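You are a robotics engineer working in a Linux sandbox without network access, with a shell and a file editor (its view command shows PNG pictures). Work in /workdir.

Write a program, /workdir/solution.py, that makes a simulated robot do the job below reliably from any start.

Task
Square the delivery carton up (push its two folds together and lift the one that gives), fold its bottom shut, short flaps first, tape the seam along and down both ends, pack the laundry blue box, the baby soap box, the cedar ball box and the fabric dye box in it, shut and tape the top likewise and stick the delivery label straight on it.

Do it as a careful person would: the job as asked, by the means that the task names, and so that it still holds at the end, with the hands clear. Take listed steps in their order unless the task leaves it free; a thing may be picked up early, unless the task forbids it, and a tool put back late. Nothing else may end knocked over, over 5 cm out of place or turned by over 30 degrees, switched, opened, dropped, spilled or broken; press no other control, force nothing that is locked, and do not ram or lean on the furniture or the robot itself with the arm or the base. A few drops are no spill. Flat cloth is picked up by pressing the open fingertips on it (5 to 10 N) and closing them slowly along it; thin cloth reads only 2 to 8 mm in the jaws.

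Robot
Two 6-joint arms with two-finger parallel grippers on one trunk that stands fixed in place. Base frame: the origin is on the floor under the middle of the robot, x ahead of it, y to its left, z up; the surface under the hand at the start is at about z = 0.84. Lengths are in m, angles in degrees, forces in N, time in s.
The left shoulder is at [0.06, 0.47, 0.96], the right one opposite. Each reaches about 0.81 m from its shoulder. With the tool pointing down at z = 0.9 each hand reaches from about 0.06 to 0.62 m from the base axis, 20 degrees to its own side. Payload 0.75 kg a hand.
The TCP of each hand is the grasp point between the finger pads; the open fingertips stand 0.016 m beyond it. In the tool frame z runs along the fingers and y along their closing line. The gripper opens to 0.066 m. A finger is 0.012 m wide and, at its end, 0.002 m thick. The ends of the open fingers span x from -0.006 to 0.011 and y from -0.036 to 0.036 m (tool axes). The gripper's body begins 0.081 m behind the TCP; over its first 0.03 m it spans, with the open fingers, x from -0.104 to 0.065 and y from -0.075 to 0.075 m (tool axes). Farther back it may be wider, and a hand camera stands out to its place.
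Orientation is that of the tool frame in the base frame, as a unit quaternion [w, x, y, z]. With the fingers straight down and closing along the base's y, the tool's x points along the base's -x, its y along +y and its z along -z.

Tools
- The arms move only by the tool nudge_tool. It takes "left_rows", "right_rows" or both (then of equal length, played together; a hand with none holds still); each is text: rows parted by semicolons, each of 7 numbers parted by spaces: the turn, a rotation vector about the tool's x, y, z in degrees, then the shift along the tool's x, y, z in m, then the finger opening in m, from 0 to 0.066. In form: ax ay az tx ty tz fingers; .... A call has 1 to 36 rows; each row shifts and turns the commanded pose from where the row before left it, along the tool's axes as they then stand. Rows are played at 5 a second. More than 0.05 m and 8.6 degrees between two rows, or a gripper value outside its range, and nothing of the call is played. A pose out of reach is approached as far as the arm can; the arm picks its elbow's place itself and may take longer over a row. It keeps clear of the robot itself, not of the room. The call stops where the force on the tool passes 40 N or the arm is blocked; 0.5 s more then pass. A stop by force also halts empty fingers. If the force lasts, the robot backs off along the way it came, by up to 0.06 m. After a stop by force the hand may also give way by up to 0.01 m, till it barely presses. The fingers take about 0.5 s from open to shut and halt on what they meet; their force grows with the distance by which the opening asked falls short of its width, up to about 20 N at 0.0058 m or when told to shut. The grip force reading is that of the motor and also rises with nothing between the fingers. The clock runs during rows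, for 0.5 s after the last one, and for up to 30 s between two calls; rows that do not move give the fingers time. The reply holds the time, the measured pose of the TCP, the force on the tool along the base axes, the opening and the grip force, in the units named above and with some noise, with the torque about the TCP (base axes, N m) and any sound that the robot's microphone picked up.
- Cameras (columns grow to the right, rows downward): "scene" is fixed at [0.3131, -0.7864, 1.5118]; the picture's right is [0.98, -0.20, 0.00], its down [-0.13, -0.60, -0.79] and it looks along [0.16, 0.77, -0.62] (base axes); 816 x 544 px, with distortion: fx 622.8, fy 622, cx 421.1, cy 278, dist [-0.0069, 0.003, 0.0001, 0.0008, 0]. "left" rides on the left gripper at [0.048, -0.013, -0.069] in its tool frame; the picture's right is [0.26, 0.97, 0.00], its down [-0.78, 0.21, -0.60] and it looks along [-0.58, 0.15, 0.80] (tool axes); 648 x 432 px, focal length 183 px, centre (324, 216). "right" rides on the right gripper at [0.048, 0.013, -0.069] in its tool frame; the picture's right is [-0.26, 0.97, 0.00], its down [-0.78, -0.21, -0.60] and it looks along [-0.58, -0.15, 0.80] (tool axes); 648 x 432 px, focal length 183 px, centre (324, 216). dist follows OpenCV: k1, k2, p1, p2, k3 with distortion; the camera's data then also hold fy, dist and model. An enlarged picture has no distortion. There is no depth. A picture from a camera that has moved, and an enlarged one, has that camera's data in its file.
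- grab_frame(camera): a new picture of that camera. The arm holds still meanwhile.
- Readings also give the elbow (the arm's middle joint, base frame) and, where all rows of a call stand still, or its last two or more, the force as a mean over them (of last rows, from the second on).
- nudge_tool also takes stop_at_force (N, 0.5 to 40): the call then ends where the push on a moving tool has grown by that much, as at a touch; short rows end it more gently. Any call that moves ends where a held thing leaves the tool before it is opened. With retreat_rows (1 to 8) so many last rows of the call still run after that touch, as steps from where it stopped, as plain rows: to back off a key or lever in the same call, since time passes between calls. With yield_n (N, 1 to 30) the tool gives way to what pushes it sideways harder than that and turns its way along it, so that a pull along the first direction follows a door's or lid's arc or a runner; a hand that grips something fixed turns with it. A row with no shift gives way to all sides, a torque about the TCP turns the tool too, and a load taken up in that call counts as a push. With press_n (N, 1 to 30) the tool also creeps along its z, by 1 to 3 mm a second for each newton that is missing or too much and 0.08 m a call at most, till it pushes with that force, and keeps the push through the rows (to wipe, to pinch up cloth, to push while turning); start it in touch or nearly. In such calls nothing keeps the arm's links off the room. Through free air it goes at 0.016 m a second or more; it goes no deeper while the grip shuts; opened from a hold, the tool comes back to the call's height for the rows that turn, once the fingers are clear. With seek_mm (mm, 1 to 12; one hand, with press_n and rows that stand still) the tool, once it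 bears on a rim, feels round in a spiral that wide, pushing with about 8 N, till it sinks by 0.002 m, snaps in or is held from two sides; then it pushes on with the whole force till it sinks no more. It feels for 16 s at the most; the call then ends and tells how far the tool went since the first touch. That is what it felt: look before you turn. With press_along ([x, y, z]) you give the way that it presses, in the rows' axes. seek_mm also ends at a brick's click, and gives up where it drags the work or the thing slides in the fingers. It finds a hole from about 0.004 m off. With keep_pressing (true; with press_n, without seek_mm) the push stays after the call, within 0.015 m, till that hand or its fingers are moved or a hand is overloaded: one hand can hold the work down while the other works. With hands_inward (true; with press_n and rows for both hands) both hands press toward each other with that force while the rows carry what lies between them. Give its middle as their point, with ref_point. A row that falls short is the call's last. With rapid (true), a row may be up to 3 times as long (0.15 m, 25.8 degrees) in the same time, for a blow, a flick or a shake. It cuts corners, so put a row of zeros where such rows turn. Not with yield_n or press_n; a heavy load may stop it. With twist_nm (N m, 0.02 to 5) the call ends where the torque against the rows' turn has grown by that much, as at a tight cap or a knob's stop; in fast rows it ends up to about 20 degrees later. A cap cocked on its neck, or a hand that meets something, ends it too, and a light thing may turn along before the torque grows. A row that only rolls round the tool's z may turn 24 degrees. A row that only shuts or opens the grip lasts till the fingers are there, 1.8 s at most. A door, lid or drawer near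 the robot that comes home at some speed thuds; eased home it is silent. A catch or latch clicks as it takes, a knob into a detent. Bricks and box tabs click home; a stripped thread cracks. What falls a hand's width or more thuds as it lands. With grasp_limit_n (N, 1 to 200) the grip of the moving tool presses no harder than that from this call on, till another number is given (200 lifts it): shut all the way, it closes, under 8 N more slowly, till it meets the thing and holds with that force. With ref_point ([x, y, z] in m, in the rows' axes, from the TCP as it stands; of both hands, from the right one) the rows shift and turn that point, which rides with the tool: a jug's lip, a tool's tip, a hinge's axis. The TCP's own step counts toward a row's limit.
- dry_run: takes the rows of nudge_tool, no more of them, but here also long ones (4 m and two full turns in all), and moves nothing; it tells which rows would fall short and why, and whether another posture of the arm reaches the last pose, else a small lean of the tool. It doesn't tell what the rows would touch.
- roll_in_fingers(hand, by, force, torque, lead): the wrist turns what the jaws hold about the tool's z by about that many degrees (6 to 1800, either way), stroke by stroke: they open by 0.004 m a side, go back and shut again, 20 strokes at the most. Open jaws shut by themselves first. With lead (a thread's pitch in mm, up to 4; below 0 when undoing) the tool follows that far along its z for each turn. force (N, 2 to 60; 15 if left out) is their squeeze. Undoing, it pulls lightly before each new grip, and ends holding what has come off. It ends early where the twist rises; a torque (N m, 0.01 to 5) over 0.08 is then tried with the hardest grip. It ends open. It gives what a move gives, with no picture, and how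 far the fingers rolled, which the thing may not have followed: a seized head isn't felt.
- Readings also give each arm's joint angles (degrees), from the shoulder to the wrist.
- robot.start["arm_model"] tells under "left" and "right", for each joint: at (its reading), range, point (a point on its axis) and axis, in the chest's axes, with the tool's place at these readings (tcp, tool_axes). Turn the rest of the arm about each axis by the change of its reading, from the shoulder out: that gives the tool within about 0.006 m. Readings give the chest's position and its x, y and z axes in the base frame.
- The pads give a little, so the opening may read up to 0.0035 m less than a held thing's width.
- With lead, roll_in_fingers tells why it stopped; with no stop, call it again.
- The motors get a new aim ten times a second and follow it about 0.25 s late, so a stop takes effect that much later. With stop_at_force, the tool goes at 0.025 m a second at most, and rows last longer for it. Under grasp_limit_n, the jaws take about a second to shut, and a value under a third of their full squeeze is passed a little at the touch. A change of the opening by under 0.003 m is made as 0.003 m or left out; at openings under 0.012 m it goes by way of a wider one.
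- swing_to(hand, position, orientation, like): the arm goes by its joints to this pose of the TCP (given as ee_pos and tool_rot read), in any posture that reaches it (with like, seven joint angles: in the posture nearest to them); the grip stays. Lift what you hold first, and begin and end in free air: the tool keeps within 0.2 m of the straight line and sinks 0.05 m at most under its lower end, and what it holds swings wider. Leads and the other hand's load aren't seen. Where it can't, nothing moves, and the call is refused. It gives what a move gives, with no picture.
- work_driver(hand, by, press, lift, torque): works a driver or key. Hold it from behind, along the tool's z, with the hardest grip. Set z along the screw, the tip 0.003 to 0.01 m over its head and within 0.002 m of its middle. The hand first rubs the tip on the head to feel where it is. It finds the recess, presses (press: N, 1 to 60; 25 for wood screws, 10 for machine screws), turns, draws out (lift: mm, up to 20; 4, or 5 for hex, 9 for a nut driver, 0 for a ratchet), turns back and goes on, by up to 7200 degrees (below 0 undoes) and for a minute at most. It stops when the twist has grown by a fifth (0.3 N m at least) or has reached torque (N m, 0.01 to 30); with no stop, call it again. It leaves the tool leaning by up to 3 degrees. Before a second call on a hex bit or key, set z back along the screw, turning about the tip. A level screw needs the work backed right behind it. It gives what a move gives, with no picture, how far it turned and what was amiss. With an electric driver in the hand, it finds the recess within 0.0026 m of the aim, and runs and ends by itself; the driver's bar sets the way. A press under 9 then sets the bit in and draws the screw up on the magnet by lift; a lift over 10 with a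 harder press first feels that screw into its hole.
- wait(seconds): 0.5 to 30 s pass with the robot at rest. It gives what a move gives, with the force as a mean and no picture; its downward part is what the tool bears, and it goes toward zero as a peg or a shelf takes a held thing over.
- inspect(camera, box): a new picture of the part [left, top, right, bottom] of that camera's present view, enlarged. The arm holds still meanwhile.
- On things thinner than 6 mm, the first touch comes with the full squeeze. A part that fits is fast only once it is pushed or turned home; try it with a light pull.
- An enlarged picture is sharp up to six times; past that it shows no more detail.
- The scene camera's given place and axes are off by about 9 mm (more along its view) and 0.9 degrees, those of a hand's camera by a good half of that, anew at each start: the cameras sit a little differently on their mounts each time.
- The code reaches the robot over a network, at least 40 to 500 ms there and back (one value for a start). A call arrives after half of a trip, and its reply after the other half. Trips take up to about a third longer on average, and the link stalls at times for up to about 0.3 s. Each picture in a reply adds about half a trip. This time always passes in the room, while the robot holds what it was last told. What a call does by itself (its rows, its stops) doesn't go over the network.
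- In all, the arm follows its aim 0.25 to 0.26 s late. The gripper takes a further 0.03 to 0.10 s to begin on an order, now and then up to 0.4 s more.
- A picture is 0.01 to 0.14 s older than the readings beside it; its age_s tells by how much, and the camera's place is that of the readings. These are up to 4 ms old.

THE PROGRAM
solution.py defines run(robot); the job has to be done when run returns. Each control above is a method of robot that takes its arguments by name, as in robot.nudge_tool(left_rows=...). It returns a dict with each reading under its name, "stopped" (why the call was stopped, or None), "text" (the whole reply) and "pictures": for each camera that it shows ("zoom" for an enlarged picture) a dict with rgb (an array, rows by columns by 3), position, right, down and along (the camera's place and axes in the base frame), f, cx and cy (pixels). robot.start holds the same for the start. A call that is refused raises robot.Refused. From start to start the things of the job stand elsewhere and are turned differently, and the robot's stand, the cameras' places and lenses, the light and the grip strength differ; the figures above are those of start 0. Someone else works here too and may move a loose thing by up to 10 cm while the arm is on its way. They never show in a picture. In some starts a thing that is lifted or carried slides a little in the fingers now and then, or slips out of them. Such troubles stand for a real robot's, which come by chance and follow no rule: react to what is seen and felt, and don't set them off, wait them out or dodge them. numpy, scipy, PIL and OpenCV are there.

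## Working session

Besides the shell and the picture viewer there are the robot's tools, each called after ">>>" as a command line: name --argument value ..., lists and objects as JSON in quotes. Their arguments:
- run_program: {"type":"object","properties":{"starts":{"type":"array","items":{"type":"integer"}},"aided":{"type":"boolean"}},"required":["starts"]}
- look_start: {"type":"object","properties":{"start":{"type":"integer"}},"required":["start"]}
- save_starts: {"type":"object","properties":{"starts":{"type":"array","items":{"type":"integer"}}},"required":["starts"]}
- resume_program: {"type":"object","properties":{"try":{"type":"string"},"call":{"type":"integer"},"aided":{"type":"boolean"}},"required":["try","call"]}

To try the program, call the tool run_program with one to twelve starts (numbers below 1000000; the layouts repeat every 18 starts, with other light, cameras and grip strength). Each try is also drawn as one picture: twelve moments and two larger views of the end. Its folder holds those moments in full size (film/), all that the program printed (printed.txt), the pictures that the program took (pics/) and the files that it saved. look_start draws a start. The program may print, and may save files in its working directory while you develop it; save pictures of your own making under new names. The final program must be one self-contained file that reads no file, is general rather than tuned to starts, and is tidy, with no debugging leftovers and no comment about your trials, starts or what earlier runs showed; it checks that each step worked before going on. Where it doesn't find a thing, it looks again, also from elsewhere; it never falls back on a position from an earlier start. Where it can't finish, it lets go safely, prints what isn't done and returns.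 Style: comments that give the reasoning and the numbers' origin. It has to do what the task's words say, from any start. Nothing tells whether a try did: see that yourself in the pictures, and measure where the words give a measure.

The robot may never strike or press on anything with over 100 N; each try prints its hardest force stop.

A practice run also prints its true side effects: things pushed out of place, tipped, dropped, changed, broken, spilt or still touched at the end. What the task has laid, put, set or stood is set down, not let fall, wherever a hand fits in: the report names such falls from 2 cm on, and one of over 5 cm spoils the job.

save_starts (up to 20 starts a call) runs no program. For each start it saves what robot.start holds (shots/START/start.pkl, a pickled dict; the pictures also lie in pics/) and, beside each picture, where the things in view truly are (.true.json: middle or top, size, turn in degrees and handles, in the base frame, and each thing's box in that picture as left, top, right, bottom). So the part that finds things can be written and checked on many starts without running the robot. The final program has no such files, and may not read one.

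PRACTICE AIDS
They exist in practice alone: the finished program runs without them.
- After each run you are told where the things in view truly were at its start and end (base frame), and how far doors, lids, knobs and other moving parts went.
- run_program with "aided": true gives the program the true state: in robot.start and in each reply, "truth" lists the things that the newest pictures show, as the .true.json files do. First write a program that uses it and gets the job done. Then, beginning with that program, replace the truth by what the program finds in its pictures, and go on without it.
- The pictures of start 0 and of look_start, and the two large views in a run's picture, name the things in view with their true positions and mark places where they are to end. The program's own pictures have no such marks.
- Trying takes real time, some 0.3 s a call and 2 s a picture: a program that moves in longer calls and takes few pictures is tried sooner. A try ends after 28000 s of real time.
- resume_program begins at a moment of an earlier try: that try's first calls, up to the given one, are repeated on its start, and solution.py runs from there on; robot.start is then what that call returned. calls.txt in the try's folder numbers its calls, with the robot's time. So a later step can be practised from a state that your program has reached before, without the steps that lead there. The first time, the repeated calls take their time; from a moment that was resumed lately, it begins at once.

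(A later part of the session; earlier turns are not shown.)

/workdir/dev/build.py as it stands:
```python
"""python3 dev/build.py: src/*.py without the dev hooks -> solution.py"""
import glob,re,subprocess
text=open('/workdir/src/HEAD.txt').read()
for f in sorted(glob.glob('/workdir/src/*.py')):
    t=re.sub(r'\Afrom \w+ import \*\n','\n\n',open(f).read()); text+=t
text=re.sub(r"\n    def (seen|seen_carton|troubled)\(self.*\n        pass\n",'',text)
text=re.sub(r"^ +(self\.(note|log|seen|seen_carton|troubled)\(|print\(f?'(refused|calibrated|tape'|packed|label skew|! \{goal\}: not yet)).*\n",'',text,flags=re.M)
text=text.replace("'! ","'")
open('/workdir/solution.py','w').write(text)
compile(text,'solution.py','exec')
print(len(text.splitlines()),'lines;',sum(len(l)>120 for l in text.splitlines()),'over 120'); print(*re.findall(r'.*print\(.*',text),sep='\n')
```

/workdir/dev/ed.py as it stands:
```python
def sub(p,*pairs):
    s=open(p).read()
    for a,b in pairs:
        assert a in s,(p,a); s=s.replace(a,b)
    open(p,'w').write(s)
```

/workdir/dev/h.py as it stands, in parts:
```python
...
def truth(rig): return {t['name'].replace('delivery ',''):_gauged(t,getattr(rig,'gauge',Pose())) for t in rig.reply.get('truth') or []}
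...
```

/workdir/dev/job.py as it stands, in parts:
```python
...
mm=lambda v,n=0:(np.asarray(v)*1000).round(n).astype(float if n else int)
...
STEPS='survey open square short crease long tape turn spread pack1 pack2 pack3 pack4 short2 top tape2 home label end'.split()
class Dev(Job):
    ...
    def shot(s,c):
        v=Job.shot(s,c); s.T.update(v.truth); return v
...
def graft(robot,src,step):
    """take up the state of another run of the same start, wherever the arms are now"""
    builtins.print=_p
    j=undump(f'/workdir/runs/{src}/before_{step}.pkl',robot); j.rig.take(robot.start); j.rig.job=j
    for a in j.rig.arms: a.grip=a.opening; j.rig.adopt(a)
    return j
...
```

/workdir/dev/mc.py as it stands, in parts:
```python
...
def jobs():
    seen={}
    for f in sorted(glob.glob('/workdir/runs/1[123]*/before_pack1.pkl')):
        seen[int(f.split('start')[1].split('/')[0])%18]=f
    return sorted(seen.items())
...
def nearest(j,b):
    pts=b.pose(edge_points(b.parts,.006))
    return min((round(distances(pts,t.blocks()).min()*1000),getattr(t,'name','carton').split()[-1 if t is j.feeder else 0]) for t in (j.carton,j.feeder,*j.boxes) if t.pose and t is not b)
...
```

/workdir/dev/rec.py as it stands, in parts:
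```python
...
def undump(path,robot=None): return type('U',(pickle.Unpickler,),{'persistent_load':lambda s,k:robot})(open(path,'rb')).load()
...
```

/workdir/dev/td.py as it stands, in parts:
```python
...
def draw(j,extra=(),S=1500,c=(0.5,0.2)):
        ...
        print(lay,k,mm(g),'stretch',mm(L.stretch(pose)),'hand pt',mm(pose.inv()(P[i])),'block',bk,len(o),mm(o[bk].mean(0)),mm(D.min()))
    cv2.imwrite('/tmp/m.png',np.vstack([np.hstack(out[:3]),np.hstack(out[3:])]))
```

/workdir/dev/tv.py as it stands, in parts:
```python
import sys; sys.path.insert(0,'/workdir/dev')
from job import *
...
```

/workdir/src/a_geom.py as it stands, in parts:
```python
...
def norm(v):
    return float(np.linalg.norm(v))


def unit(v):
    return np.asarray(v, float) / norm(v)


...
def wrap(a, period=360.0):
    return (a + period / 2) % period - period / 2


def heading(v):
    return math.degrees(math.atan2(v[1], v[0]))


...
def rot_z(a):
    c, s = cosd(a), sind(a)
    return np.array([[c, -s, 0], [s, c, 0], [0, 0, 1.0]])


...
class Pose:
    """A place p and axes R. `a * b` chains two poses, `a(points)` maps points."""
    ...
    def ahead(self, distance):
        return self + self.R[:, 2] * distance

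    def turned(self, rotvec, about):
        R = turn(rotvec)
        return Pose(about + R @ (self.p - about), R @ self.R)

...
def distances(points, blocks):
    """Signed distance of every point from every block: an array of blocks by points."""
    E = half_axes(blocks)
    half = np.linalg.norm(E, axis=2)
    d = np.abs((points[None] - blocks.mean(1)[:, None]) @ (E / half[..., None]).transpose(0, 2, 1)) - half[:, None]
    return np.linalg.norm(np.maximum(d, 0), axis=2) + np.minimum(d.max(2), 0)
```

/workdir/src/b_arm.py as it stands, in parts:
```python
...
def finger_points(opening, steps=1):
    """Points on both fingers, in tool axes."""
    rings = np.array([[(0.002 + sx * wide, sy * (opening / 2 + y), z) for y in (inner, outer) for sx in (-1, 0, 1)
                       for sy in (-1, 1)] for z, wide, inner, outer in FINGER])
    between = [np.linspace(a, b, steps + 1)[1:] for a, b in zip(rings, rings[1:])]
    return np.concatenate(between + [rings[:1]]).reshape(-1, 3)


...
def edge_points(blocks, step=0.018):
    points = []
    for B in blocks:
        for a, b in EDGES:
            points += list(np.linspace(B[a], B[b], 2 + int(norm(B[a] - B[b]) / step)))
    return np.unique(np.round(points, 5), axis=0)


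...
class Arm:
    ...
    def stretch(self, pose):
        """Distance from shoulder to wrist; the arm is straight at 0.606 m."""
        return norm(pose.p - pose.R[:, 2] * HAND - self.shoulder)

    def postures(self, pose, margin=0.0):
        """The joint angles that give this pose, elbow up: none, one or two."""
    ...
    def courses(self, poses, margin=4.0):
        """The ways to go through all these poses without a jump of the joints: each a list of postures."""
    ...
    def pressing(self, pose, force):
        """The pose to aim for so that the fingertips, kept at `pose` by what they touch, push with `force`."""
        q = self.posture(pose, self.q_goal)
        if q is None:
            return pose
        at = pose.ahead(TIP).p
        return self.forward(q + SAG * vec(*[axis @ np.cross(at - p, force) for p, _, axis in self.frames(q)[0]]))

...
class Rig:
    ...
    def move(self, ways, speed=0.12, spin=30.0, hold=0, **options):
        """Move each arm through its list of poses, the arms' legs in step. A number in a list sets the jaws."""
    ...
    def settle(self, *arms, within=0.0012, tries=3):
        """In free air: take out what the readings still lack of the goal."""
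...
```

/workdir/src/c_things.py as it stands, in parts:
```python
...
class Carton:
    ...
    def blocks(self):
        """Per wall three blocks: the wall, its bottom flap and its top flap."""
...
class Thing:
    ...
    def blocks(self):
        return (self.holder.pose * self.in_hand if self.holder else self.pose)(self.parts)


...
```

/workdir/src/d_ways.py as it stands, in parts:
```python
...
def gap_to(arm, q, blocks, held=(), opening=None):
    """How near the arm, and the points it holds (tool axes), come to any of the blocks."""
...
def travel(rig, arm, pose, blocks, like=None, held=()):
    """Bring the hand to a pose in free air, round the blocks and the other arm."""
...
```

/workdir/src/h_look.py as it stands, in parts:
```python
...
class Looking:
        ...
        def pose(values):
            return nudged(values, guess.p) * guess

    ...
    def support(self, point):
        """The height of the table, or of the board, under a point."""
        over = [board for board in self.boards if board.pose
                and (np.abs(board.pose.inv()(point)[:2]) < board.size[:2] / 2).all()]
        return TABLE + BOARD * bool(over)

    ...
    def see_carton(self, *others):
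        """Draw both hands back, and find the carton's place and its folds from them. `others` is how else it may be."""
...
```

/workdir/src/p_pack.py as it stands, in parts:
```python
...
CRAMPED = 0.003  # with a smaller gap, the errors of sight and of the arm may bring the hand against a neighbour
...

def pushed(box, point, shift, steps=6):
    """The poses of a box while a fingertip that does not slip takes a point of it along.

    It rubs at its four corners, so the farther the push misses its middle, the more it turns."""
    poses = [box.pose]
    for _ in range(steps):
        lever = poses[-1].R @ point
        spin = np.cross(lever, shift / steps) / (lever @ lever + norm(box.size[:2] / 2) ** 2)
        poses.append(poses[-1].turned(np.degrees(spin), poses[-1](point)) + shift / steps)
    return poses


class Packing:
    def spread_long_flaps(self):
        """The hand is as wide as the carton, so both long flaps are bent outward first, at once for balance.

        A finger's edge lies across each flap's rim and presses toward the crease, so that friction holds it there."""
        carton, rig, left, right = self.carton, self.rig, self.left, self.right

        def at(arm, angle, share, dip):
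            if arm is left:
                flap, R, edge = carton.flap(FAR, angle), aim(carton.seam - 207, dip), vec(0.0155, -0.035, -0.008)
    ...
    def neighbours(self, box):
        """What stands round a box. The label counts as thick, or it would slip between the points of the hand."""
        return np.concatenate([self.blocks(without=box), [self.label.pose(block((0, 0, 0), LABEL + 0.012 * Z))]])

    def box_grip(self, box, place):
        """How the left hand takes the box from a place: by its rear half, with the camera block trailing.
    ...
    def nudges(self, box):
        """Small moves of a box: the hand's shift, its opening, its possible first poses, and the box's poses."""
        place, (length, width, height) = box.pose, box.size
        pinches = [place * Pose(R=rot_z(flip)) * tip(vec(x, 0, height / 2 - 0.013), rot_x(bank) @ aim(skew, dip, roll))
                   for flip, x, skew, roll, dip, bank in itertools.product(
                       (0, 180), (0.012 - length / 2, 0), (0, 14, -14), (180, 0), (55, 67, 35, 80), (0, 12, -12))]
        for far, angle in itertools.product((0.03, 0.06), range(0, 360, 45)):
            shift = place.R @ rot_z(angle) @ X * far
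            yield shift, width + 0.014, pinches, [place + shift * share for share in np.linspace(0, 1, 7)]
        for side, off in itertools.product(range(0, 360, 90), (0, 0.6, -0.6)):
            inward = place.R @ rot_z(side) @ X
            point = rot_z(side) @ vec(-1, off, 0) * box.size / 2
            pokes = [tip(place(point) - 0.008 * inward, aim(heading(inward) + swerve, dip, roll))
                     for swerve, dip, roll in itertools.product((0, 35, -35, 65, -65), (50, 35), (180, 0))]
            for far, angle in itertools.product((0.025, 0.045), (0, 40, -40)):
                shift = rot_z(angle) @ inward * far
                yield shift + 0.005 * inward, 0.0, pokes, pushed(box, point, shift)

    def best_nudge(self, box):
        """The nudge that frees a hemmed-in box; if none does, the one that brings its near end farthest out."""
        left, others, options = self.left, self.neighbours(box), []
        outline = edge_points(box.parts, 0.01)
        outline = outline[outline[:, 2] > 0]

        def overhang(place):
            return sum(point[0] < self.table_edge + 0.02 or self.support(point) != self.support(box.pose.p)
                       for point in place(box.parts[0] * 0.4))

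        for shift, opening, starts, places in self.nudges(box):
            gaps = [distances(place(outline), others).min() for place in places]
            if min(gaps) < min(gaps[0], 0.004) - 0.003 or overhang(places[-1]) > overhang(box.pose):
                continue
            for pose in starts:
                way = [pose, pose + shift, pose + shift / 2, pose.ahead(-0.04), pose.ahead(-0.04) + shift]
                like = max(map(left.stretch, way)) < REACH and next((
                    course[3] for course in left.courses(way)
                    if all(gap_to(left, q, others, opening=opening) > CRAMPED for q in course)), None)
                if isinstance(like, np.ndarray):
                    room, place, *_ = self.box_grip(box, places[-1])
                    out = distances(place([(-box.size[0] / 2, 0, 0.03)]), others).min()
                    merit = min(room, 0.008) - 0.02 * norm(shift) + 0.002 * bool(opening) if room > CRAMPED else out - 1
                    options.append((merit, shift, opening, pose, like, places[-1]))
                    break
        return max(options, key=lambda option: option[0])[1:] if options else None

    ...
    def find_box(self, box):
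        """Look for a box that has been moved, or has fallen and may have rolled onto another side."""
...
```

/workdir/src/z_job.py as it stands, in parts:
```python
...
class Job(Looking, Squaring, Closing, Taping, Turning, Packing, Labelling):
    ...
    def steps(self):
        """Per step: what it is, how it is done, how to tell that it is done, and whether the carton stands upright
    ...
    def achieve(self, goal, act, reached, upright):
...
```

```bash
cd /workdir; python3 - <<'E'
import sys; sys.path.insert(0,'dev')
from ed import sub
s=open('src/p_pack.py').read()
a=s.index("        for side, off in itertools.product(range(0, 360, 90), (0, 0.6, -0.6)):"); b=s.index("    def best_nudge")
s=s[:a]+"""        for side, off in itertools.product(range(0, 360, 90), (0, 0.3, -0.3, 0.6, -0.6)):
            inward, point = place.R @ rot_z(side) @ X, rot_z(side) @ vec(-1, off, 1) * box.size / 2
            pokes = [poke(place(point) - 0.006 * inward, inward, aim(heading(inward) + swerve, dip, roll))
                     for swerve, dip, roll in itertools.product((0, 40, -40, 70, -70, 90, -90, 110, -110), (50, 35),
                                                                (180, 0))]
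            for far in (0.02, 0.04, 0.07, 0.1, 0.13):
                yield (far + 0.008) * inward, 0.0, pokes, pushed(box, point * (1, 1, 0), far * inward)

"""+s[b:]
s=s.replace('''class Packing:
''','''def poke(point, toward, R):
    """The tool's pose with its shut fingers, tip or flank, against a point of a box's upper edge, and 12 mm below it."""
    fingers = finger_points(0, 5) @ R.T
    low = fingers[fingers[:, 2] < fingers[:, 2].min() + 0.012]
    return Pose(point - vec(*low[(low @ toward).argmax(), :2], low[:, 2].max()), R)


class Packing:
''')
open('src/p_pack.py','w').write(s)
E
cat > dev/mc3.py <<'E'
from mc import *
import itertools
J=dict(jobs()); part=int(sys.argv[1]); rng=np.random.default_rng(part+int(sys.argv[2]))
for lay in list(J)[part::2]:
  for k in (0,1):
    j=undump(J[lay],None); j.left.grip=OPEN
    for b in j.boxes[:k]: b.pose=None
    b=j.boxes[k]; p0=b.pose
    while True:
        d=vec(rng.uniform(.045,.075),rng.uniform(-.04,.025) if k==0 else rng.uniform(-.025,.05),0); b.pose=p0+d
        if nearest(j,b)[0]>=5 and j.support(b.pose.p)>TABLE: break
    g=j.box_grip(b,b.pose)[0]; o=[lay,k,mm(d[:2]),nearest(j,b),'gap',mm(g)]; t=time.time()
    for _ in range(4):
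        if g>=CRAMPED: break
        N=j.best_nudge(b)
        if not N: o.append('NONE'); break
        y=heading((b.pose.inv()*N[4]).R[:,0]); b.pose=N[4]; g=j.box_grip(b,b.pose)[0]; R=N[2].R
        o+=['|','pinch' if N[1] else 'push',mm(N[0][:2]),'y%.0f'%wrap(y,180),'h%.0f d%.0f'%(heading(R[:,2]),math.degrees(math.asin(-R[2,2]))),'->',mm(g)]
    print(*o,'%.0fs'%(time.time()-t),'BAD'*int(g<CRAMPED),flush=True)
E
python3 dev/build.py |head -1; cd dev; (for s in 0 1; do timeout 560 python3 mc3.py $s 0 > /tmp/mc_$s.txt 2>&1 & done; wait); cat /tmp/mc_0.txt /tmp/mc_1.txt | cut -c1-220
```

```text
2649 lines; 1 over 120
0 0 [ 64 -22] (7, 'feeder') gap -7 | push [-1 78] y-23 h21 d50 -> 8 5s 
0 1 [ 46 -24] (22, 'feeder') gap -6 | pinch [-30  -1] y0 h-39 d74 -> 6 2s 
2 0 [63  7] (7, 'feeder') gap -5 | pinch [-21  21] y0 h-91 d55 -> 13 5s 
2 1 [61 45] (8, 'feeder') gap -10 | push [  2 108] y16 h19 d50 -> 8 6s 
4 0 [ 54 -13] (11, 'feeder') gap -5 | pinch [-21  21] y0 h-74 d53 -> 13 3s 
4 1 [ 46 -16] (30, 'feeder') gap -5 | push [  0 -28] y0 h-50 d50 -> -5 NONE 1s BAD
6 0 [ 63 -15] (6, 'feeder') gap -5 | pinch [-30   0] y0 h-76 d55 -> 12 6s 
6 1 [49 29] (18, 'feeder') gap -5 | push [ -1 138] y44 h21 d50 -> 9 8s 
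8 0 [ 61 -20] (13, 'feeder') gap -6 | pinch [-30   0] y0 h-61 d51 -> 10 6s 
8 1 [60 42] (12, 'feeder') gap -6 | push [ -1 108] y-16 h0 d50 -> 2 | pinch [-29   8] y0 h-106 d55 -> 11 14s 
10 0 [ 62 -19] (7, 'feeder') gap -7 | pinch [-30   0] y0 h-76 d35 -> 10 6s 
10 1 [63  0] (5, 'feeder') gap -13 | push [  0 -48] y10 h-50 d50 -> -9 | push [-5 28] y-2 h-10 d50 -> -11 | push [-6 48] y10 h-12 d50 -> -5 | push [-41 132] y0 h-3 d50 -> 11 14s 
12 0 [57 18] (19, 'feeder') gap 3 | pinch [-21  22] y0 h-91 d55 -> 13 8s 
12 1 [52 22] (21, 'feeder') gap -5 | push [  1 108] y0 h-20 d50 -> 2 | pinch [-21  21] y0 h40 d74 -> 11 15s 
14 0 [48 14] (29, 'feeder') gap -1 | pinch [-21  22] y0 h-91 d55 -> 13 6s 
14 1 [ 55 -14] (17, 'feeder') gap -6 | push [ -1 -28] y0 h-51 d35 -> -4 NONE 2s BAD
16 0 [59 12] (12, 'feeder') gap -2 | pinch [-20  22] y0 h-93 d55 -> 13 7s 
16 1 [ 52 -21] (13, 'feeder') gap -5 | pinch [-60   3] y0 h-48 d76 -> 5 3s 
1 0 [60 22] (8, 'feeder') gap 5 0s 
1 1 [49 46] (17, 'feeder') gap -4 | push [  3 108] y0 h-22 d50 -> 11 8s 
3 0 [ 54 -12] (14, 'feeder') gap -5 | pinch [-21  21] y0 h-89 d55 -> 13 10s 
3 1 [ 61 -23] (7, 'feeder') gap -10 | pinch [-43  42] y0 h41 d74 -> 1 | pinch [ 0 60] y0 h41 d74 -> 11 17s 
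5 0 [68 -5] (7, 'feeder') gap -5 | pinch [-30   0] y0 h-90 d55 -> 8 8s 
5 1 [55 34] (16, 'feeder') gap -5 | pinch [-42  43] y0 h-69 d31 -> 11 10s 
7 0 [ 54 -11] (15, 'feeder') gap -5 | pinch [-21  21] y0 h-90 d55 -> 13 7s 
7 1 [49  5] (16, 'feeder') gap -5 | push [  0 -48] y0 h-51 d50 -> -4 | pinch [-42  43] y0 h-41 d74 -> 6 8s 
9 0 [ 51 -23] (15, 'baby') gap -5 | pinch [-21  21] y0 h-74 d53 -> 13 6s 
9 1 [60 49] (11, 'feeder') gap -7 | push [  1 108] y-16 h-0 d50 -> 8 6s 
11 0 [50 23] (14, 'feeder') gap 7 0s 
11 1 [ 60 -16] (15, 'feeder') gap -6 | push [ 1 48] y10 h-1 d50 -> -5 | push [-21 136] y-24 h9 d50 -> 11 12s 
13 0 [64 10] (7, 'feeder') gap -4 | pinch [-21  21] y0 h-91 d55 -> 13 7s 
13 1 [63 44] (5, 'feeder') gap -13 | push [ 1 28] y-2 h-1 d50 -> -16 | push [ 2 28] y4 h17 d50 -> -7 | push [-1 78] y-19 h1 d50 -> 3 16s 
15 0 [46 -6] (24, 'feeder') gap 0 | pinch [-21  21] y0 h-89 d55 -> 13 9s 
15 1 [ 59 -20] (9, 'feeder') gap -8 | push [ 0 48] y10 h1 d50 -> -5 | push [-24 136] y0 h10 d50 -> 11 12s 
17 0 [64 15] (5, 'feeder') gap -2 | pinch [-21  21] y0 h-91 d55 -> 13 7s 
17 1 [63 -5] (5, 'feeder') gap -13 | push [  0 -28] y0 h-51 d35 -> -13 NONE 5s BAD
```

```bash
cd /workdir; cat > solution.py <<'E'
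import sys; sys.path.insert(0,'/workdir/dev')
from job import *
def run(robot):
    j=graft(robot,'134_start3004','pack2'); rig,L=j.rig,j.left; box=j.boxes[1]
    j.see_carton(); j.find_box(box)
    def show(tag):
        v=j.shot('left'); t=v.truth.get(box.name); print(tag,t and (mm(t['centre']),t['yaw'],t['tilt']),'tip',mm(L.pose.ahead(TIP).p),'goal',mm(L.goal.ahead(TIP).p),L.force)
    F=4; a=.015
    o=j.neighbours(box); best=[]
    pl=box.pose*Pose(R=rot_z(180*(box.pose.R[0,1]<0)))
    pt=pl((0,a-box.size[1]/2,box.size[2]/2)); out=pl.R[:,1]; piv=pl((0,-box.size[1]/2,-box.size[2]/2))
    for sw,dip,roll in itertools.product((0,-15,15,-30),(45,36),(0,180)):
        R=aim(heading(out)+sw,dip,roll); f=finger_points(.016)@R.T; P=Pose(pt-f[f[:,2]<f[:,2].min()+.0045].mean(0)*(1,1,0)-f[:,2].min()*Z,R)
        way=[P,P-out*.06,P+.012*Z-.02*out]
        for c in L.courses(way): best.append((min(gap_to(L,q,o,opening=.016) for q in c),sw,dip,roll,L.stretch(P),P,c[2]))
    best.sort(key=lambda b:-min(b[0],.005)+abs(b[1])/2e4)
    for b in best[:4]: print(mm(b[0]),b[1:4],mm(b[4]))
    P,like=best[0][5:]
    j.travel(L,P+.03*Z-.035*out,0.016,like); rig.move({L:P+.008*Z-.004*out},speed=0.05); rig.settle(L); rig.move({L:P+.004*Z},speed=.03); show('over')
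    rig.move({L:L.pressing(P,-F*Z)},speed=0.03); show('pressed')
    for ang in (15,30,45,60,75,90):
        at=Pose(pt).turned(ang*pl.R[:,0],piv).p
        rig.move({L:L.pressing(P+(at-pt),unit(piv-at)*np.interp(ang,(45,75),(F,0)))},speed=0.04); show(ang)
    rig.move({L:L.goal-out*.02+0.02*Z}); show('off')
    j.find_box(box); print(box.size)
    j.achieve(*j.steps()[STEPS.index('pack2')-1])
E
```

```text
(no output)
```

>>> resume_program --try "133_start3004" --call 404 --aided true

```text
start 3004: the program crashed; ended at 693 s after 67 calls; force stops 0; side effects: none; picture: runs/141_start3004/film.png
truly, at the start (base frame, m): delivery carton middle [0.445, -0.115, 0.842], turned -90.0 degrees; laundry blue box middle [0.432, 0.196, 0.869], turned -92.0 degrees; delivery carton inside top [0.4, -0.115, 0.918], turned -90.0 degrees; baby soap box middle [0.427, 0.086, 0.868], turned -92.0 degrees; cedar ball box middle [0.347, 0.199, 0.87], turned -92.0 degrees; fabric dye box middle [0.342, 0.089, 0.867], turned -92.0 degrees; delivery label middle [0.554, 0.136, 0.926], turned -92.0 degrees; delivery carton left bottom flap middle [0.36, -0.08, 0.848], turned to 0.0 degrees (shut 90.0, open 0.0); delivery carton front bottom flap middle [0.356, -0.115, 0.842], turned to 0.0 degrees (shut 90.0, open 0.0); delivery carton left wall middle [0.445, -0.08, 0.848], turned to 2.0 degrees (shut 90.0, open 0.0); delivery carton back bottom flap middle [0.356, -0.265, 0.851], turned to 0.0 degrees (shut 90.0, open 0.0); delivery carton back wall middle [0.445, -0.265, 0.851], turned to 178.0 degrees (shut 90.0, open 0.0); delivery carton left top flap middle [0.53, -0.08, 0.848], turned to 0.0 degrees (shut 90.0, open 0.0); delivery carton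 front top flap middle [0.534, -0.115, 0.842], turned to 0.0 degrees (shut 90.0, open 0.0); goods board middle [0.474, 0.139, 0.845], turned -92.0 degrees; delivery carton back top flap middle [0.534, -0.265, 0.851], turned to 0.0 degrees (shut 90.0, open 0.0)
truly, at the end (base frame, m): delivery carton middle [0.283, -0.177, 0.892], turned 133.0 degrees; laundry blue box middle [0.331, -0.066, 0.865], turned -51.0 degrees; baby soap box middle [0.492, 0.055, 0.868], turned -90.0 degrees; cedar ball box middle [0.347, 0.199, 0.87], turned -92.0 degrees; fabric dye box middle [0.342, 0.089, 0.867], turned -92.0 degrees; delivery label middle [0.554, 0.136, 0.926], turned -92.0 degrees; delivery carton right top flap middle [0.26, -0.042, 0.977], turned to 1.1 degrees (shut 90.0, open 0.0); delivery carton front top flap middle [0.267, -0.193, 0.974], turned to -36.0 degrees (shut 90.0, open 0.0); delivery carton back top flap middle [0.407, -0.051, 0.974], turned to -36.9 degrees (shut 90.0, open 0.0); delivery carton right wall middle [0.26, -0.041, 0.892], turned to 87.4 degrees (shut 90.0, open 0.0); delivery carton left top flap middle [0.413, -0.203, 0.977], turned to 1.1 degrees (shut 90.0, open 0.0); delivery carton back wall middle [0.39, -0.067, 0.892], turned to 92.6 degrees (shut 90.0, open 0.0); delivery carton right bottom flap middle [0.287, -0.068, 0.846], turned to 90.0 degrees (shut 90.0, open 0.0); delivery carton left wall middle [0.414, -0.203, 0.892], turned to 87.4 degrees (shut 90.0, open 0.0); delivery carton front bottom flap middle [0.311, -0.151, 0.842], turned to 90.3 degrees (shut 90.0, open 0.0); delivery carton back bottom flap middle [0.363, -0.093, 0.842], turned to 90.1 degrees (shut 90.0, open 0.0)
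truly, parts that move: delivery carton left bottom flap turns from 90 (shut) to 0 (open) degrees: 0 at the start, 0 to 91.6 on the way, 91.6 at the end; delivery carton front bottom flap turns from 90 (shut) to 0 (open) degrees: 0 at the start, 0 to 90.3 on the way, 90.3 at the end; delivery carton left wall turns from 90 (shut) to 0 (open) degrees: 2 at the start, 2 to 87.4 on the way, 87.4 at the end; delivery carton back bottom flap turns from 90 (shut) to 0 (open) degrees: 0 at the start, 0 to 90.1 on the way, 90.1 at the end; delivery carton back wall turns from 90 (shut) to 0 (open) degrees: 178 at the start, 92.6 to 178 on the way, 92.6 at the end; delivery carton left top flap turns from 90 (shut) to 0 (open) degrees: 0 at the start, 0 to 1.1 on the way, 1.1 at the end; delivery carton front top flap turns from 90 (shut) to 0 (open) degrees: 0 at the start, -36 to 0 on the way, -36 at the end; delivery carton back top flap turns from 90 (shut) to 0 (open) degrees: 0 at the start, -39.4 to 0 on the way, -36.9 at the end
```

```bash
cd /workdir; cat runs/141_start3004/log.txt; tail -20 runs/141_start3004/printed.txt
```

```text
[9] see carton 0.79 [334 -127 892] s 133 sh 87 [-38 2 -36 2] err [1. 0.1 -0.9] -0.1 -0.2 [2 1 0 0]
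[12] see baby 0.93 err [0.6 -0.2 -0. ] yaw -0.0
[12] see baby 0.71 err [-4.9 1.2 6.1] yaw -2.1
4 (-30, 36, 0) 428
4 (-30, 36, 0) 428
0 (-15, 36, 0) 450
0 (-15, 36, 0) 450
over (array([489, 68, 868]), -89.464986241216, 0) tip [490 63 896] goal [490 63 895] [-8.4 6.5 3.6]
pressed (array([489, 68, 868]), -89.464986241216, 0) tip [491 62 893] goal [488 64 885] [0.9 -0.1 6.9]
15 (array([489, 68, 868]), -89.464986241216, 0) tip [480 62 893] goal [478 63 887] [8.8 -8.2 -5.6]
30 (array([489, 68, 868]), -89.464986241216, 0) tip [471 64 894] goal [470 64 888] [8. -9.5 -3.2]
45 (array([489, 68, 868]), -89.464986241216, 0) tip [462 64 891] goal [462 65 887] [8.3 -7.5 -4.1]
60 (array([489, 68, 868]), -89.464986241216, 0) tip [453 65 885] goal [453 64 885] [10. -9.4 -5.9]
75 (array([489, 68, 868]), -89.464986241216, 0) tip [446 63 882] goal [446 62 881] [5.8 -6.3 -1.4]
90 (array([489, 68, 868]), -89.464986241216, 0) tip [444 62 880] goal [441 62 872] [1.7 1.5 14.8]
off (array([489, 68, 868]), -89.464986241216, 0) tip [421 62 893] goal [421 62 892] [7. -8.8 -6. ]
[41] see baby 0.95 err [-0.1 -0.1 0. ] yaw -0.0
[41] see baby 0.51 err [-0.1 2.1 6. ] yaw -9.7
[0.08 0.046 0.034]
nudge [0 -28 0] 0.0 h-50 d35 to [489 48 868] -90
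[54] see baby 0.91 err [0.1 0.1 0. ] yaw -0.7
[54] see baby 0.51 err [-3.4 1.3 6.1] yaw -0.1
! pack the baby soap box: the hand does not fit round the baby soap box
 at call 54 pick_box:151 < pack:267 < <lambda>:40 < attempt:82
[61] see carton 0.78 [333 -127 892] s 133 sh 87 [-35 2 -36 1] err [0.7 0.6 -0.7] -0.2 -0.3 [2 1 0 0]
! pack the baby soap box: not yet
! pack the baby soap box: the hand does not fit round the baby soap box
 at call 61 pick_box:151 < pack:267 < <lambda>:40 < attempt:82
[68] see carton 0.78 [333 -127 892] s 133 sh 87 [-35 2 -36 1] err [0.6 0.3 -0.6] -0.3 -0.4 [2 1 0 0]
! pack the baby soap box: not yet
! pack the baby soap box: the hand does not fit round the baby soap box
 at call 68 pick_box:151 < pack:267 < <lambda>:40 < attempt:82
Traceback (most recent call last):

 File "/workdir/src/z_job.py", line 82, in attempt
 act()
 ~~~^^

 File "/workdir/src/z_job.py", line 40, in <lambda>
 return f'pack the {box.name}', lambda: self.pack(box, end, side), lambda: not box.pose, True
 ~~~~~~~~~^^^^^^^^^^^^^^^^

 File "/workdir/src/p_pack.py", line 267, in pack
 self.pick_box(box)
 ~~~~~~~~~~~~~^^^^^

 File "/workdir/src/p_pack.py", line 151, in pick_box
 raise Trouble(f'the hand does not fit round the {box.name}')

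a_geom.Trouble: the hand does not fit round the baby soap box


During handling of the above exception, another exception occurred:


Traceback (most recent call last):

 File "<frozen runpy>", line 203, in _run_module_as_main

 File "<frozen runpy>", line 88, in _run_code


 File "solution.py", line 26, in run
 j.achieve(*j.steps()[STEPS.index('pack2')-1])
 ~~~~~~~~~^^^^^^^^^^^^^^^^^^^^^^^^^^^^^^^^^^^^

 File "/workdir/src/z_job.py", line 72, in achieve
 self.attempt(goal, act)
 ~~~~~~~~~~~~^^^^^^^^^^^

 File "/workdir/src/z_job.py", line 85, in attempt
 self.troubled()
 ~~~~~~~~~~~~~^^

 File "/workdir/dev/job.py", line 24, in troubled
 if s.troubles>s.patience: raise SystemError('enough')
 ^^^^^^^^^^^^^^^^^^^^^^^^^^^

SystemError: enough
```

```bash
cd /workdir; cat > solution.py <<'E'
import sys; sys.path.insert(0,'/workdir/dev')
from job import *
def run(robot):
    j=graft(robot,'134_start3004','pack2'); rig,L=j.rig,j.left; box=j.boxes[1]
    j.see_carton(); j.find_box(box)
    def show(tag):
        v=j.shot('left'); t=v.truth.get(box.name); print(tag,t and (mm(t['centre']),round(t['yaw']),t['tilt']),'tip',mm(L.pose.ahead(TIP).p),'goal',mm(L.goal.ahead(TIP).p),L.force)
    for F,a,dip,sw in ((6,.011,45,-10),(6,.011,55,-10),(8,.008,45,-10)):
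        o=j.neighbours(box); best=[]
        pl=box.pose*Pose(R=rot_z(180*(box.pose.R[0,1]<0)))
        pt=pl((0,a-box.size[1]/2,box.size[2]/2)); out=pl.R[:,1]; piv=pl((0,-box.size[1]/2,-box.size[2]/2))
        for roll in (0,180):
            R=aim(heading(out)+sw,dip,roll); f=finger_points(0)@R.T; P=Pose(pt-f[f[:,2].argmin()],R)
            way=[P,P-out*.06,P+.012*Z-.02*out]
            for c in L.courses(way): best.append((min(gap_to(L,q,o,opening=0) for q in c),sw,dip,roll,L.stretch(P),P,c[2]))
        best.sort(key=lambda b:-min(b[0],.005)+abs(b[1])/2e4)
        for b in best[:4]: print(mm(b[0]),b[1:4],mm(b[4]))
        P,like=best[0][5:]
        j.travel(L,P+.03*Z-.035*out,0.,like); rig.move({L:P+.008*Z-.004*out},speed=0.05); rig.settle(L); rig.move({L:P+.004*Z},speed=.03); show('over')
        rig.move({L:L.pressing(P,-F*Z)},speed=0.03); show('pressed')
        for ang in (15,30,45,60,75):
            at=Pose(pt).turned(ang*pl.R[:,0],piv).p
            rig.move({L:L.pressing(P+(at-pt),unit(piv-at)*np.interp(ang,(40,75),(F,0)))},speed=0.04); show(ang)
        rig.move({L:L.goal-out*.03+0.01*Z}); show('off')
        j.find_box(box); print(box.size)
        if box.size[2]>.04: break
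    else: return
    j.achieve(*j.steps()[STEPS.index('pack2')-1])
E
```

```text
(no output)
```

>>> resume_program --try "133_start3004" --call 404 --aided true

```text
start 3004: the program ran to its end; ended at 717 s after 101 calls; force stops 0; side effects: none; picture: runs/142_start3004/film.png
truly, at the start (base frame, m): delivery carton middle [0.445, -0.115, 0.842], turned -90.0 degrees; laundry blue box middle [0.432, 0.196, 0.869], turned -92.0 degrees; delivery carton inside top [0.4, -0.115, 0.918], turned -90.0 degrees; baby soap box middle [0.427, 0.086, 0.868], turned -92.0 degrees; cedar ball box middle [0.347, 0.199, 0.87], turned -92.0 degrees; fabric dye box middle [0.342, 0.089, 0.867], turned -92.0 degrees; delivery label middle [0.554, 0.136, 0.926], turned -92.0 degrees; delivery carton left bottom flap middle [0.36, -0.08, 0.848], turned to 0.0 degrees (shut 90.0, open 0.0); delivery carton front bottom flap middle [0.356, -0.115, 0.842], turned to 0.0 degrees (shut 90.0, open 0.0); delivery carton left wall middle [0.445, -0.08, 0.848], turned to 2.0 degrees (shut 90.0, open 0.0); delivery carton back bottom flap middle [0.356, -0.265, 0.851], turned to 0.0 degrees (shut 90.0, open 0.0); delivery carton back wall middle [0.445, -0.265, 0.851], turned to 178.0 degrees (shut 90.0, open 0.0); delivery carton left top flap middle [0.53, -0.08, 0.848], turned to 0.0 degrees (shut 90.0, open 0.0); delivery carton front top flap middle [0.534, -0.115, 0.842], turned to 0.0 degrees (shut 90.0, open 0.0); goods board middle [0.474, 0.139, 0.845], turned -92.0 degrees; delivery carton back top flap middle [0.534, -0.265, 0.851], turned to 0.0 degrees (shut 90.0, open 0.0)
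truly, at the end (base frame, m): delivery carton middle [0.199, -0.222, 0.893], turned 121.0 degrees; laundry blue box middle [0.285, -0.113, 0.865], turned -58.0 degrees; delivery carton inside top [0.264, -0.182, 0.848], turned 121.0 degrees; baby soap box middle [0.493, 0.074, 0.868], turned -89.0 degrees; cedar ball box middle [0.347, 0.199, 0.87], turned -92.0 degrees; fabric dye box middle [0.342, 0.089, 0.867], turned -92.0 degrees; delivery label middle [0.554, 0.136, 0.926], turned -92.0 degrees; delivery carton front top flap middle [0.18, -0.233, 0.974], turned to -35.2 degrees (shut 90.0, open 0.0); delivery carton left top flap middle [0.321, -0.273, 0.977], turned to 0.9 degrees (shut 90.0, open 0.0); goods board middle [0.474, 0.139, 0.845], turned -92.0 degrees; label feeder middle [0.58, 0.135, 0.888], turned -92.0 degrees; delivery carton right top flap middle [0.204, -0.083, 0.977], turned to -1.2 degrees (shut 90.0, open 0.0); delivery carton back top flap middle [0.347, -0.123, 0.973], turned to -38.9 degrees (shut 90.0, open 0.0); delivery carton left wall middle [0.321, -0.274, 0.892], turned to 87.4 degrees (shut 90.0, open 0.0); delivery carton back wall middle [0.327, -0.136, 0.892], turned to 92.6 degrees (shut 90.0, open 0.0); delivery carton left bottom flap middle [0.3, -0.242, 0.846], turned to 90.7 degrees (shut 90.0, open 0.0)
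truly, parts that move: delivery carton left bottom flap turns from 90 (shut) to 0 (open) degrees: 0 at the start, 0 to 91.6 on the way, 90.7 at the end; delivery carton front bottom flap turns from 90 (shut) to 0 (open) degrees: 0 at the start, 0 to 90.3 on the way, 90.2 at the end; delivery carton left wall turns from 90 (shut) to 0 (open) degrees: 2 at the start, 2 to 87.4 on the way, 87.4 at the end; delivery carton back bottom flap turns from 90 (shut) to 0 (open) degrees: 0 at the start, 0 to 90.1 on the way, 89.9 at the end; delivery carton back wall turns from 90 (shut) to 0 (open) degrees: 178 at the start, 92.6 to 178 on the way, 92.6 at the end; delivery carton left top flap turns from 90 (shut) to 0 (open) degrees: 0 at the start, 0 to 1.1 on the way, 0.9 at the end; delivery carton front top flap turns from 90 (shut) to 0 (open) degrees: 0 at the start, -36 to 0 on the way, -35.2 at the end; delivery carton back top flap turns from 90 (shut) to 0 (open) degrees: 0 at the start, -63.7 to 0 on the way, -38.9 at the end
```

```bash
cd /workdir; cat runs/142_start3004/log.txt; tail -5 runs/142_start3004/printed.txt
```

```text
[9] see carton 0.79 [334 -126 892] s 133 sh 87 [-38 2 -36 1] err [1. 0.3 -0.8] -0.2 -0.2 [2 1 0 0]
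[12] see baby 0.93 err [-0.5 0.9 -0. ] yaw -0.1
[12] see baby 0.71 err [-6.3 2.3 6.1] yaw -2.1
-1 (-10, 45, 0) 472
-1 (-10, 45, 0) 472
-1 (-10, 45, 180) 469
-1 (-10, 45, 180) 469
over (array([489, 68, 868]), -89, 0) tip [482 67 896] goal [482 68 895] [-7.5 11. 3. ]
pressed (array([490, 68, 868]), -89, 0) tip [482 66 892] goal [480 70 881] [-0.7 -3.4 14.8]
15 (array([484, 68, 874]), -89, 17) tip [473 67 894] goal [470 69 883] [9.1 -10. 1.3]
30 (array([477, 68, 877]), -89, 31) tip [463 67 893] goal [463 71 883] [8.3 -9.2 2.2]
45 (array([471, 68, 879]), -89, 45) tip [454 67 889] goal [455 71 882] [7.2 -10.2 1. ]
60 (array([490, 68, 868]), -89, 0) tip [449 69 885] goal [448 69 881] [10.2 -10.1 -1.6]
75 (array([490, 68, 868]), -89, 0) tip [442 67 880] goal [441 67 876] [7.6 -9.6 0.3]
off (array([490, 68, 868]), -89, 0) tip [412 67 886] goal [411 67 886] [7.5 -12. -3.9]
[42] see baby 0.94 err [-0.4 0.6 0. ] yaw -0.2
[42] see baby 0.53 err [-0.1 3. 6. ] yaw -10.5
[0.08 0.046 0.034]
-1 (-10, 55, 0) 498
-1 (-10, 55, 0) 498
-1 (-10, 55, 180) 495
-1 (-10, 55, 180) 495
over (array([490, 68, 868]), -89, 0) tip [484 66 896] goal [484 67 894] [-9.6 10.4 0.6]
pressed (array([490, 68, 868]), -89, 0) tip [485 66 891] goal [482 69 880] [-1.1 -1.1 12.1]
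15 (array([486, 68, 872]), -89, 11) tip [477 66 892] goal [472 69 882] [10.3 -11.2 1.3]
30 (array([479, 68, 877]), -89, 28) tip [467 66 892] goal [465 70 882] [8.8 -12.8 2.3]
45 (array([476, 68, 878]), -89, 36) tip [459 67 889] goal [457 70 881] [8.9 -13.8 1.8]
60 (array([490, 68, 868]), -89, 0) tip [451 68 882] goal [450 69 880] [9. -12.7 -1.7]
75 (array([490, 68, 868]), -89, 0) tip [443 66 876] goal [443 67 875] [8.8 -12.8 -3.5]
off (array([490, 68, 868]), -89, 0) tip [414 66 886] goal [413 67 885] [8.5 -11.9 -4.6]
[73] see baby 0.93 err [-0.2 0.8 0. ] yaw -0.1
[73] see baby 0.54 err [-4.6 2.8 6.1] yaw -3.2
[0.08 0.046 0.034]
0 (-10, 45, 0) 471
0 (-10, 45, 0) 471
0 (-10, 45, 180) 468
0 (-10, 45, 180) 468
over (array([490, 68, 868]), -89, 0) tip [481 68 896] goal [480 68 895] [-7.1 10.2 2.6]
pressed (array([490, 68, 868]), -89, 0) tip [482 67 892] goal [477 70 878] [0.4 -1.8 12.6]
15 (array([484, 68, 874]), -89, 17) tip [472 67 894] goal [469 70 879] [8. -10.1 1.8]
30 (array([478, 68, 877]), -89, 30) tip [463 67 893] goal [462 72 879] [7.2 -10.2 1.8]
45 (array([471, 68, 879]), -89, 45) tip [455 67 889] goal [456 72 879] [5. -12.6 1.5]
60 (array([469, 68, 880]), -89, 51) tip [450 68 886] goal [448 70 878] [6.2 -9.9 -0.2]
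75 (array([491, 68, 868]), -89, 0) tip [443 66 882] goal [441 67 873] [3.2 -4.9 2.9]
off (array([491, 68, 868]), -89, 0) tip [412 67 883] goal [411 67 883] [7.5 -11.4 -5.5]
[102] see baby 0.94 err [-1.2 0.4 0. ] yaw -0.2
[102] see baby 0.48 err [-5.3 3.2 6.1] yaw -3.9
[0.08 0.046 0.034]
```

```bash
cd /workdir; python3 - <<'E'
import sys; sys.path.insert(0,'dev')
from ed import sub
s=open('src/p_pack.py').read()
a=s.index("def pushed("); b=s.index("def poke")
s=s[:a]+'''def pushed(box, point, shift, wall):
    """The poses of a box while a fingertip that does not slip takes a point of it along.

    It rubs at its four corners, so the farther the push misses its middle, the more it turns. Where it meets the
    wall, it swings about the fingertip."""
    poses, outline, steps = [box.pose], edge_points(box.parts, 0.008), math.ceil(norm(shift) / 0.008)
    for _ in range(steps):
        lever, at = poses[-1].R @ point, poses[-1](point)
        spin = np.degrees(np.cross(lever, shift / steps) / (lever @ lever + norm(box.size[:2] / 2) ** 2))
        swung = [poses[-1].turned(spin + more * Z, at) + shift / steps for more in sorted(range(-16, 17, 2), key=abs)]
        poses.append(next((pose for pose in swung if distances(pose(outline), wall).min() > 0), swung[0]))
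    return poses


'''+s[b:]
open('src/p_pack.py','w').write(s)
sub('src/p_pack.py',("(0, 0.3, -0.3, 0.6, -0.6)","(0, 0.35, -0.35, 0.7, -0.7)"),
("""itertools.product((0, 40, -40, 70, -70, 90, -90, 110, -110), (50, 35),
                                                                (180, 0))]""","""itertools.product(sorted(range(-100, 101, 20), key=abs), (50, 40, 30),
                                                                (180, 0))]"""),
("pushed(box, point * (1, 1, 0), far * inward)","pushed(box, point * (1, 1, 0), far * inward, wall)"),
("        place, (length, width, height) = box.pose, box.size\n","        place, (length, width, height), wall = box.pose, box.size, self.feeder.blocks()\n"),
("min(gaps) < min(gaps[0], 0.004) - 0.003","min(gaps) < min(gaps[0], 0)"),
("(0.02, 0.04, 0.07, 0.1, 0.13)","(0.02, 0.035, 0.05, 0.075, 0.1, 0.13)"),
("against a point of a box's upper edge, and 12 mm below it.","against a point of a box's upper edge and 12 mm deeper."))
E
python3 dev/build.py |head -1; cd dev; (for s in 0 1; do timeout 560 python3 mc3.py $s 0 > /tmp/mc_$s.txt 2>&1 & done; wait); cat /tmp/mc_0.txt /tmp/mc_1.txt | cut -c1-220 | grep -v "^[0-9]* 0 .*pinch [^|]*$"
```

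```text
2651 lines; 0 over 120
0 0 [ 64 -22] (7, 'feeder') gap -7 | push [-1 58] y0 h31 d50 -> 7 8s 
0 1 [ 46 -24] (22, 'feeder') gap -6 | pinch [-30  -1] y0 h-39 d74 -> 6 4s 
2 1 [61 45] (8, 'feeder') gap -10 | push [  2 108] y-17 h29 d50 -> 4 7s 
4 1 [ 46 -16] (30, 'feeder') gap -5 | push [43  0] y-32 h-40 d50 -> -1000 NONE 3s BAD
6 1 [49 29] (18, 'feeder') gap -5 | push [ -1 138] y53 h31 d50 -> 10 11s 
8 1 [60 42] (12, 'feeder') gap -6 | push [ -1 108] y-20 h-10 d50 -> 2 | pinch [-28  10] y0 h-110 d55 -> 11 19s 
10 1 [63  0] (5, 'feeder') gap -13 | push [ -1 138] y-7 h-10 d50 -> 2 | pinch [-30   4] y0 h-97 d55 -> 11 14s 
12 1 [52 22] (21, 'feeder') gap -5 | push [  0 -58] y14 h-70 d50 -> -6 | push [27  7] y10 h-46 d50 -> -6 | push [ 11 -26] y0 h-26 d50 -> -9 NONE 14s BAD
14 1 [ 55 -14] (17, 'feeder') gap -6 | push [ -1 -28] y0 h-51 d40 -> -4 | push [28 -1] y-12 h-41 d50 -> -27 NONE 4s BAD
16 1 [ 52 -21] (13, 'feeder') gap -5 | pinch [-60   3] y0 h-48 d76 -> 5 4s 
1 0 [60 22] (8, 'feeder') gap 5 0s 
1 1 [49 46] (17, 'feeder') gap -4 | push [  3 108] y0 h-12 d50 -> 11 10s 
3 1 [ 61 -23] (7, 'feeder') gap -10 | pinch [-43  42] y0 h41 d74 -> 1 | pinch [ 0 60] y0 h41 d74 -> 11 26s 
5 1 [55 34] (16, 'feeder') gap -5 | pinch [-42  43] y0 h-69 d31 -> 11 12s 
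7 1 [49  5] (16, 'feeder') gap -5 | push [  0 -43] y0 h-51 d50 -> -4 | pinch [-42  43] y0 h-35 d73 -> 7 11s 
9 1 [60 49] (11, 'feeder') gap -7 | push [  1 108] y-20 h-10 d50 -> 7 8s 
11 0 [50 23] (14, 'feeder') gap 7 0s 
11 1 [ 60 -16] (15, 'feeder') gap -6 | push [ 1 58] y14 h-11 d50 -> -5 | push [-25 105] y0 h23 d50 -> 8 16s 
13 1 [63 44] (5, 'feeder') gap -13 | push [  2 108] y-10 h-11 d50 -> 2 | pinch [-29   6] y0 h35 d76 -> 11 16s 
15 1 [ 59 -20] (9, 'feeder') gap -8 | push [ -1 138] y-8 h-9 d50 -> 2 | pinch [-30   4] y0 h-97 d55 -> 11 21s 
17 1 [63 -5] (5, 'feeder') gap -13 | push [  0 -43] y9 h-51 d50 -> -10 NONE 7s BAD
```

```bash
cd /workdir/dev; cat > /tmp/why.py <<'E'
import sys; sys.path.insert(0,'/workdir/dev')
from td import *
J=dict(jobs()); ims=[]
for lay,k,d in ((4,1,(46,-16)),(14,1,(55,-14)),(17,1,(63,-5))):
    j=undump(J[lay],None); j.left.grip=OPEN
    for b in j.boxes[:k]: b.pose=None
    b=j.boxes[k]; b.pose=b.pose+vec(*d,0)/1000; L=j.left; o=j.neighbours(b)
    b.pose=j.box_grip(b,b.pose)[1]; ex=[]
    outline=edge_points(b.parts,.01); outline=outline[outline[:,2]>0]
    print('layout',lay,'feeder',mm(j.feeder.pose.p),round(heading(j.feeder.pose.R[:,0])))
    for shift,op,starts,places in j.nudges(b):
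        if op: continue
        gaps=[distances(p(outline),o).min() for p in places]
        if min(gaps)<0 or j.support(places[-1].p)==TABLE: continue
        ok=None
        for pose in starts:
            way=[pose,pose+shift,pose+shift/2,pose.ahead(-.04),pose.ahead(-.04)+shift]
            if max(map(L.stretch,way))<REACH and any(all(gap_to(L,q,o,opening=0)>CRAMPED for q in c) for c in L.courses(way)): ok=pose; break
        if ok is None: continue
        save=b.pose; b.pose=places[-1]; _,op2,pin,_=next(j.nudges(b)); b.pose=save
        pg=max([gap_to(L,q,o,opening=op2) for p in pin if L.stretch(p)<REACH for q in L.postures(p,4)[:1]],default=-1)
        print('  ',mm(shift[:2]),'to',mm(places[-1].p[:2]-b.pose.p[:2]),'yaw',round(heading(places[-1].R[:,0])),'h',round(heading(ok.R[:,2])),'pinch gap',mm(pg))
        ex.append((places[-1](b.parts),(0,0,255) if pg>CRAMPED else (200,200,0)))
    ims.append(draw(j,ex,c=(j.table_edge+.16,j.boards[1].pose.p[1]-.05),S=2000))
cv2.imwrite('/tmp/m.png',np.hstack(ims))
E
python3 /tmp/why.py
```

```text
layout 4 feeder [690  99 888] 9
   [  0 -28] to [  0 -20] yaw -90 h -50 pinch gap -6
   [  0 -43] to [  0 -35] yaw -90 h -50 pinch gap -6
   [  0 -28] to [ -2 -20] yaw -93 h -50 pinch gap -6
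   [  0 -43] to [ -4 -34] yaw -95 h -30 pinch gap -7
   [  0 -28] to [  2 -20] yaw -88 h -70 pinch gap -5
   [  0 -43] to [  3 -34] yaw -85 h -50 pinch gap -4
   [  0 -28] to [ -3 -18] yaw -95 h -50 pinch gap -6
   [  0 -43] to [ -6 -32] yaw -100 h -30 pinch gap -13
   [  0 -28] to [  3 -18] yaw -85 h -70 pinch gap -5
   [  0 -43] to [  6 -32] yaw -81 h -50 pinch gap -4
   [28  0] to [20  0] yaw -90 h -40 pinch gap -12
   [28  0] to [18 -2] yaw -96 h -40 pinch gap -20
   [28  0] to [15 -4] yaw -100 h -20 pinch gap -1000
   [43  0] to [17 -8] yaw -122 h -40 pinch gap -1000
layout 14 feeder [637  85 888] -2
   [ -1 -28] to [ -1 -20] yaw -91 h -51 pinch gap 0
   [ -1 -43] to [ -1 -35] yaw -91 h -51 pinch gap -2
   [ -1 -28] to [ -2 -20] yaw -94 h -51 pinch gap 0
   [ -1 -43] to [ -4 -34] yaw -96 h -51 pinch gap -1
   [ -1 -28] to [  1 -20] yaw -89 h -71 pinch gap 1
   [ -1 -43] to [  3 -34] yaw -87 h -51 pinch gap 3
   [ -1 -28] to [ -4 -18] yaw -96 h -31 pinch gap 0
   [ -1 -43] to [ -7 -32] yaw -101 h -31 pinch gap -2
   [ -1 -28] to [  3 -19] yaw -87 h -71 pinch gap 0
   [ -1 -43] to [  5 -32] yaw -82 h -51 pinch gap 3
   [28 -1] to [19  6] yaw -75 h -41 pinch gap -2
layout 17 feeder [582 141 888] 1
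   [  0 -28] to [  0 -20] yaw -91 h -51 pinch gap -1
   [  0 -43] to [  0 -35] yaw -91 h -51 pinch gap 3
   [ -1 -58] to [  0 -50] yaw -91 h -31 pinch gap 3
   [  0 -28] to [ -2 -20] yaw -93 h -31 pinch gap 0
   [  0 -43] to [ -4 -34] yaw -95 h -31 pinch gap 1
   [ -1 -58] to [ -6 -49] yaw -98 h -31 pinch gap 4
   [  0 -28] to [  2 -20] yaw -88 h -51 pinch gap -3
   [  0 -43] to [  3 -34] yaw -86 h -51 pinch gap 3
   [ -1 -58] to [  5 -49] yaw -83 h -31 pinch gap 5
   [  0 -28] to [ -4 -18] yaw -95 h -31 pinch gap 1
   [  0 -43] to [ -7 -32] yaw -100 h -31 pinch gap 2
   [ -1 -58] to [-10 -45] yaw -105 h -31 pinch gap 2
   [  0 -28] to [  3 -18] yaw -86 h -71 pinch gap -5
   [  0 -43] to [  6 -32] yaw -81 h -51 pinch gap -1
   [ -1 -58] to [  9 -45] yaw -76 h -51 pinch gap 4
```

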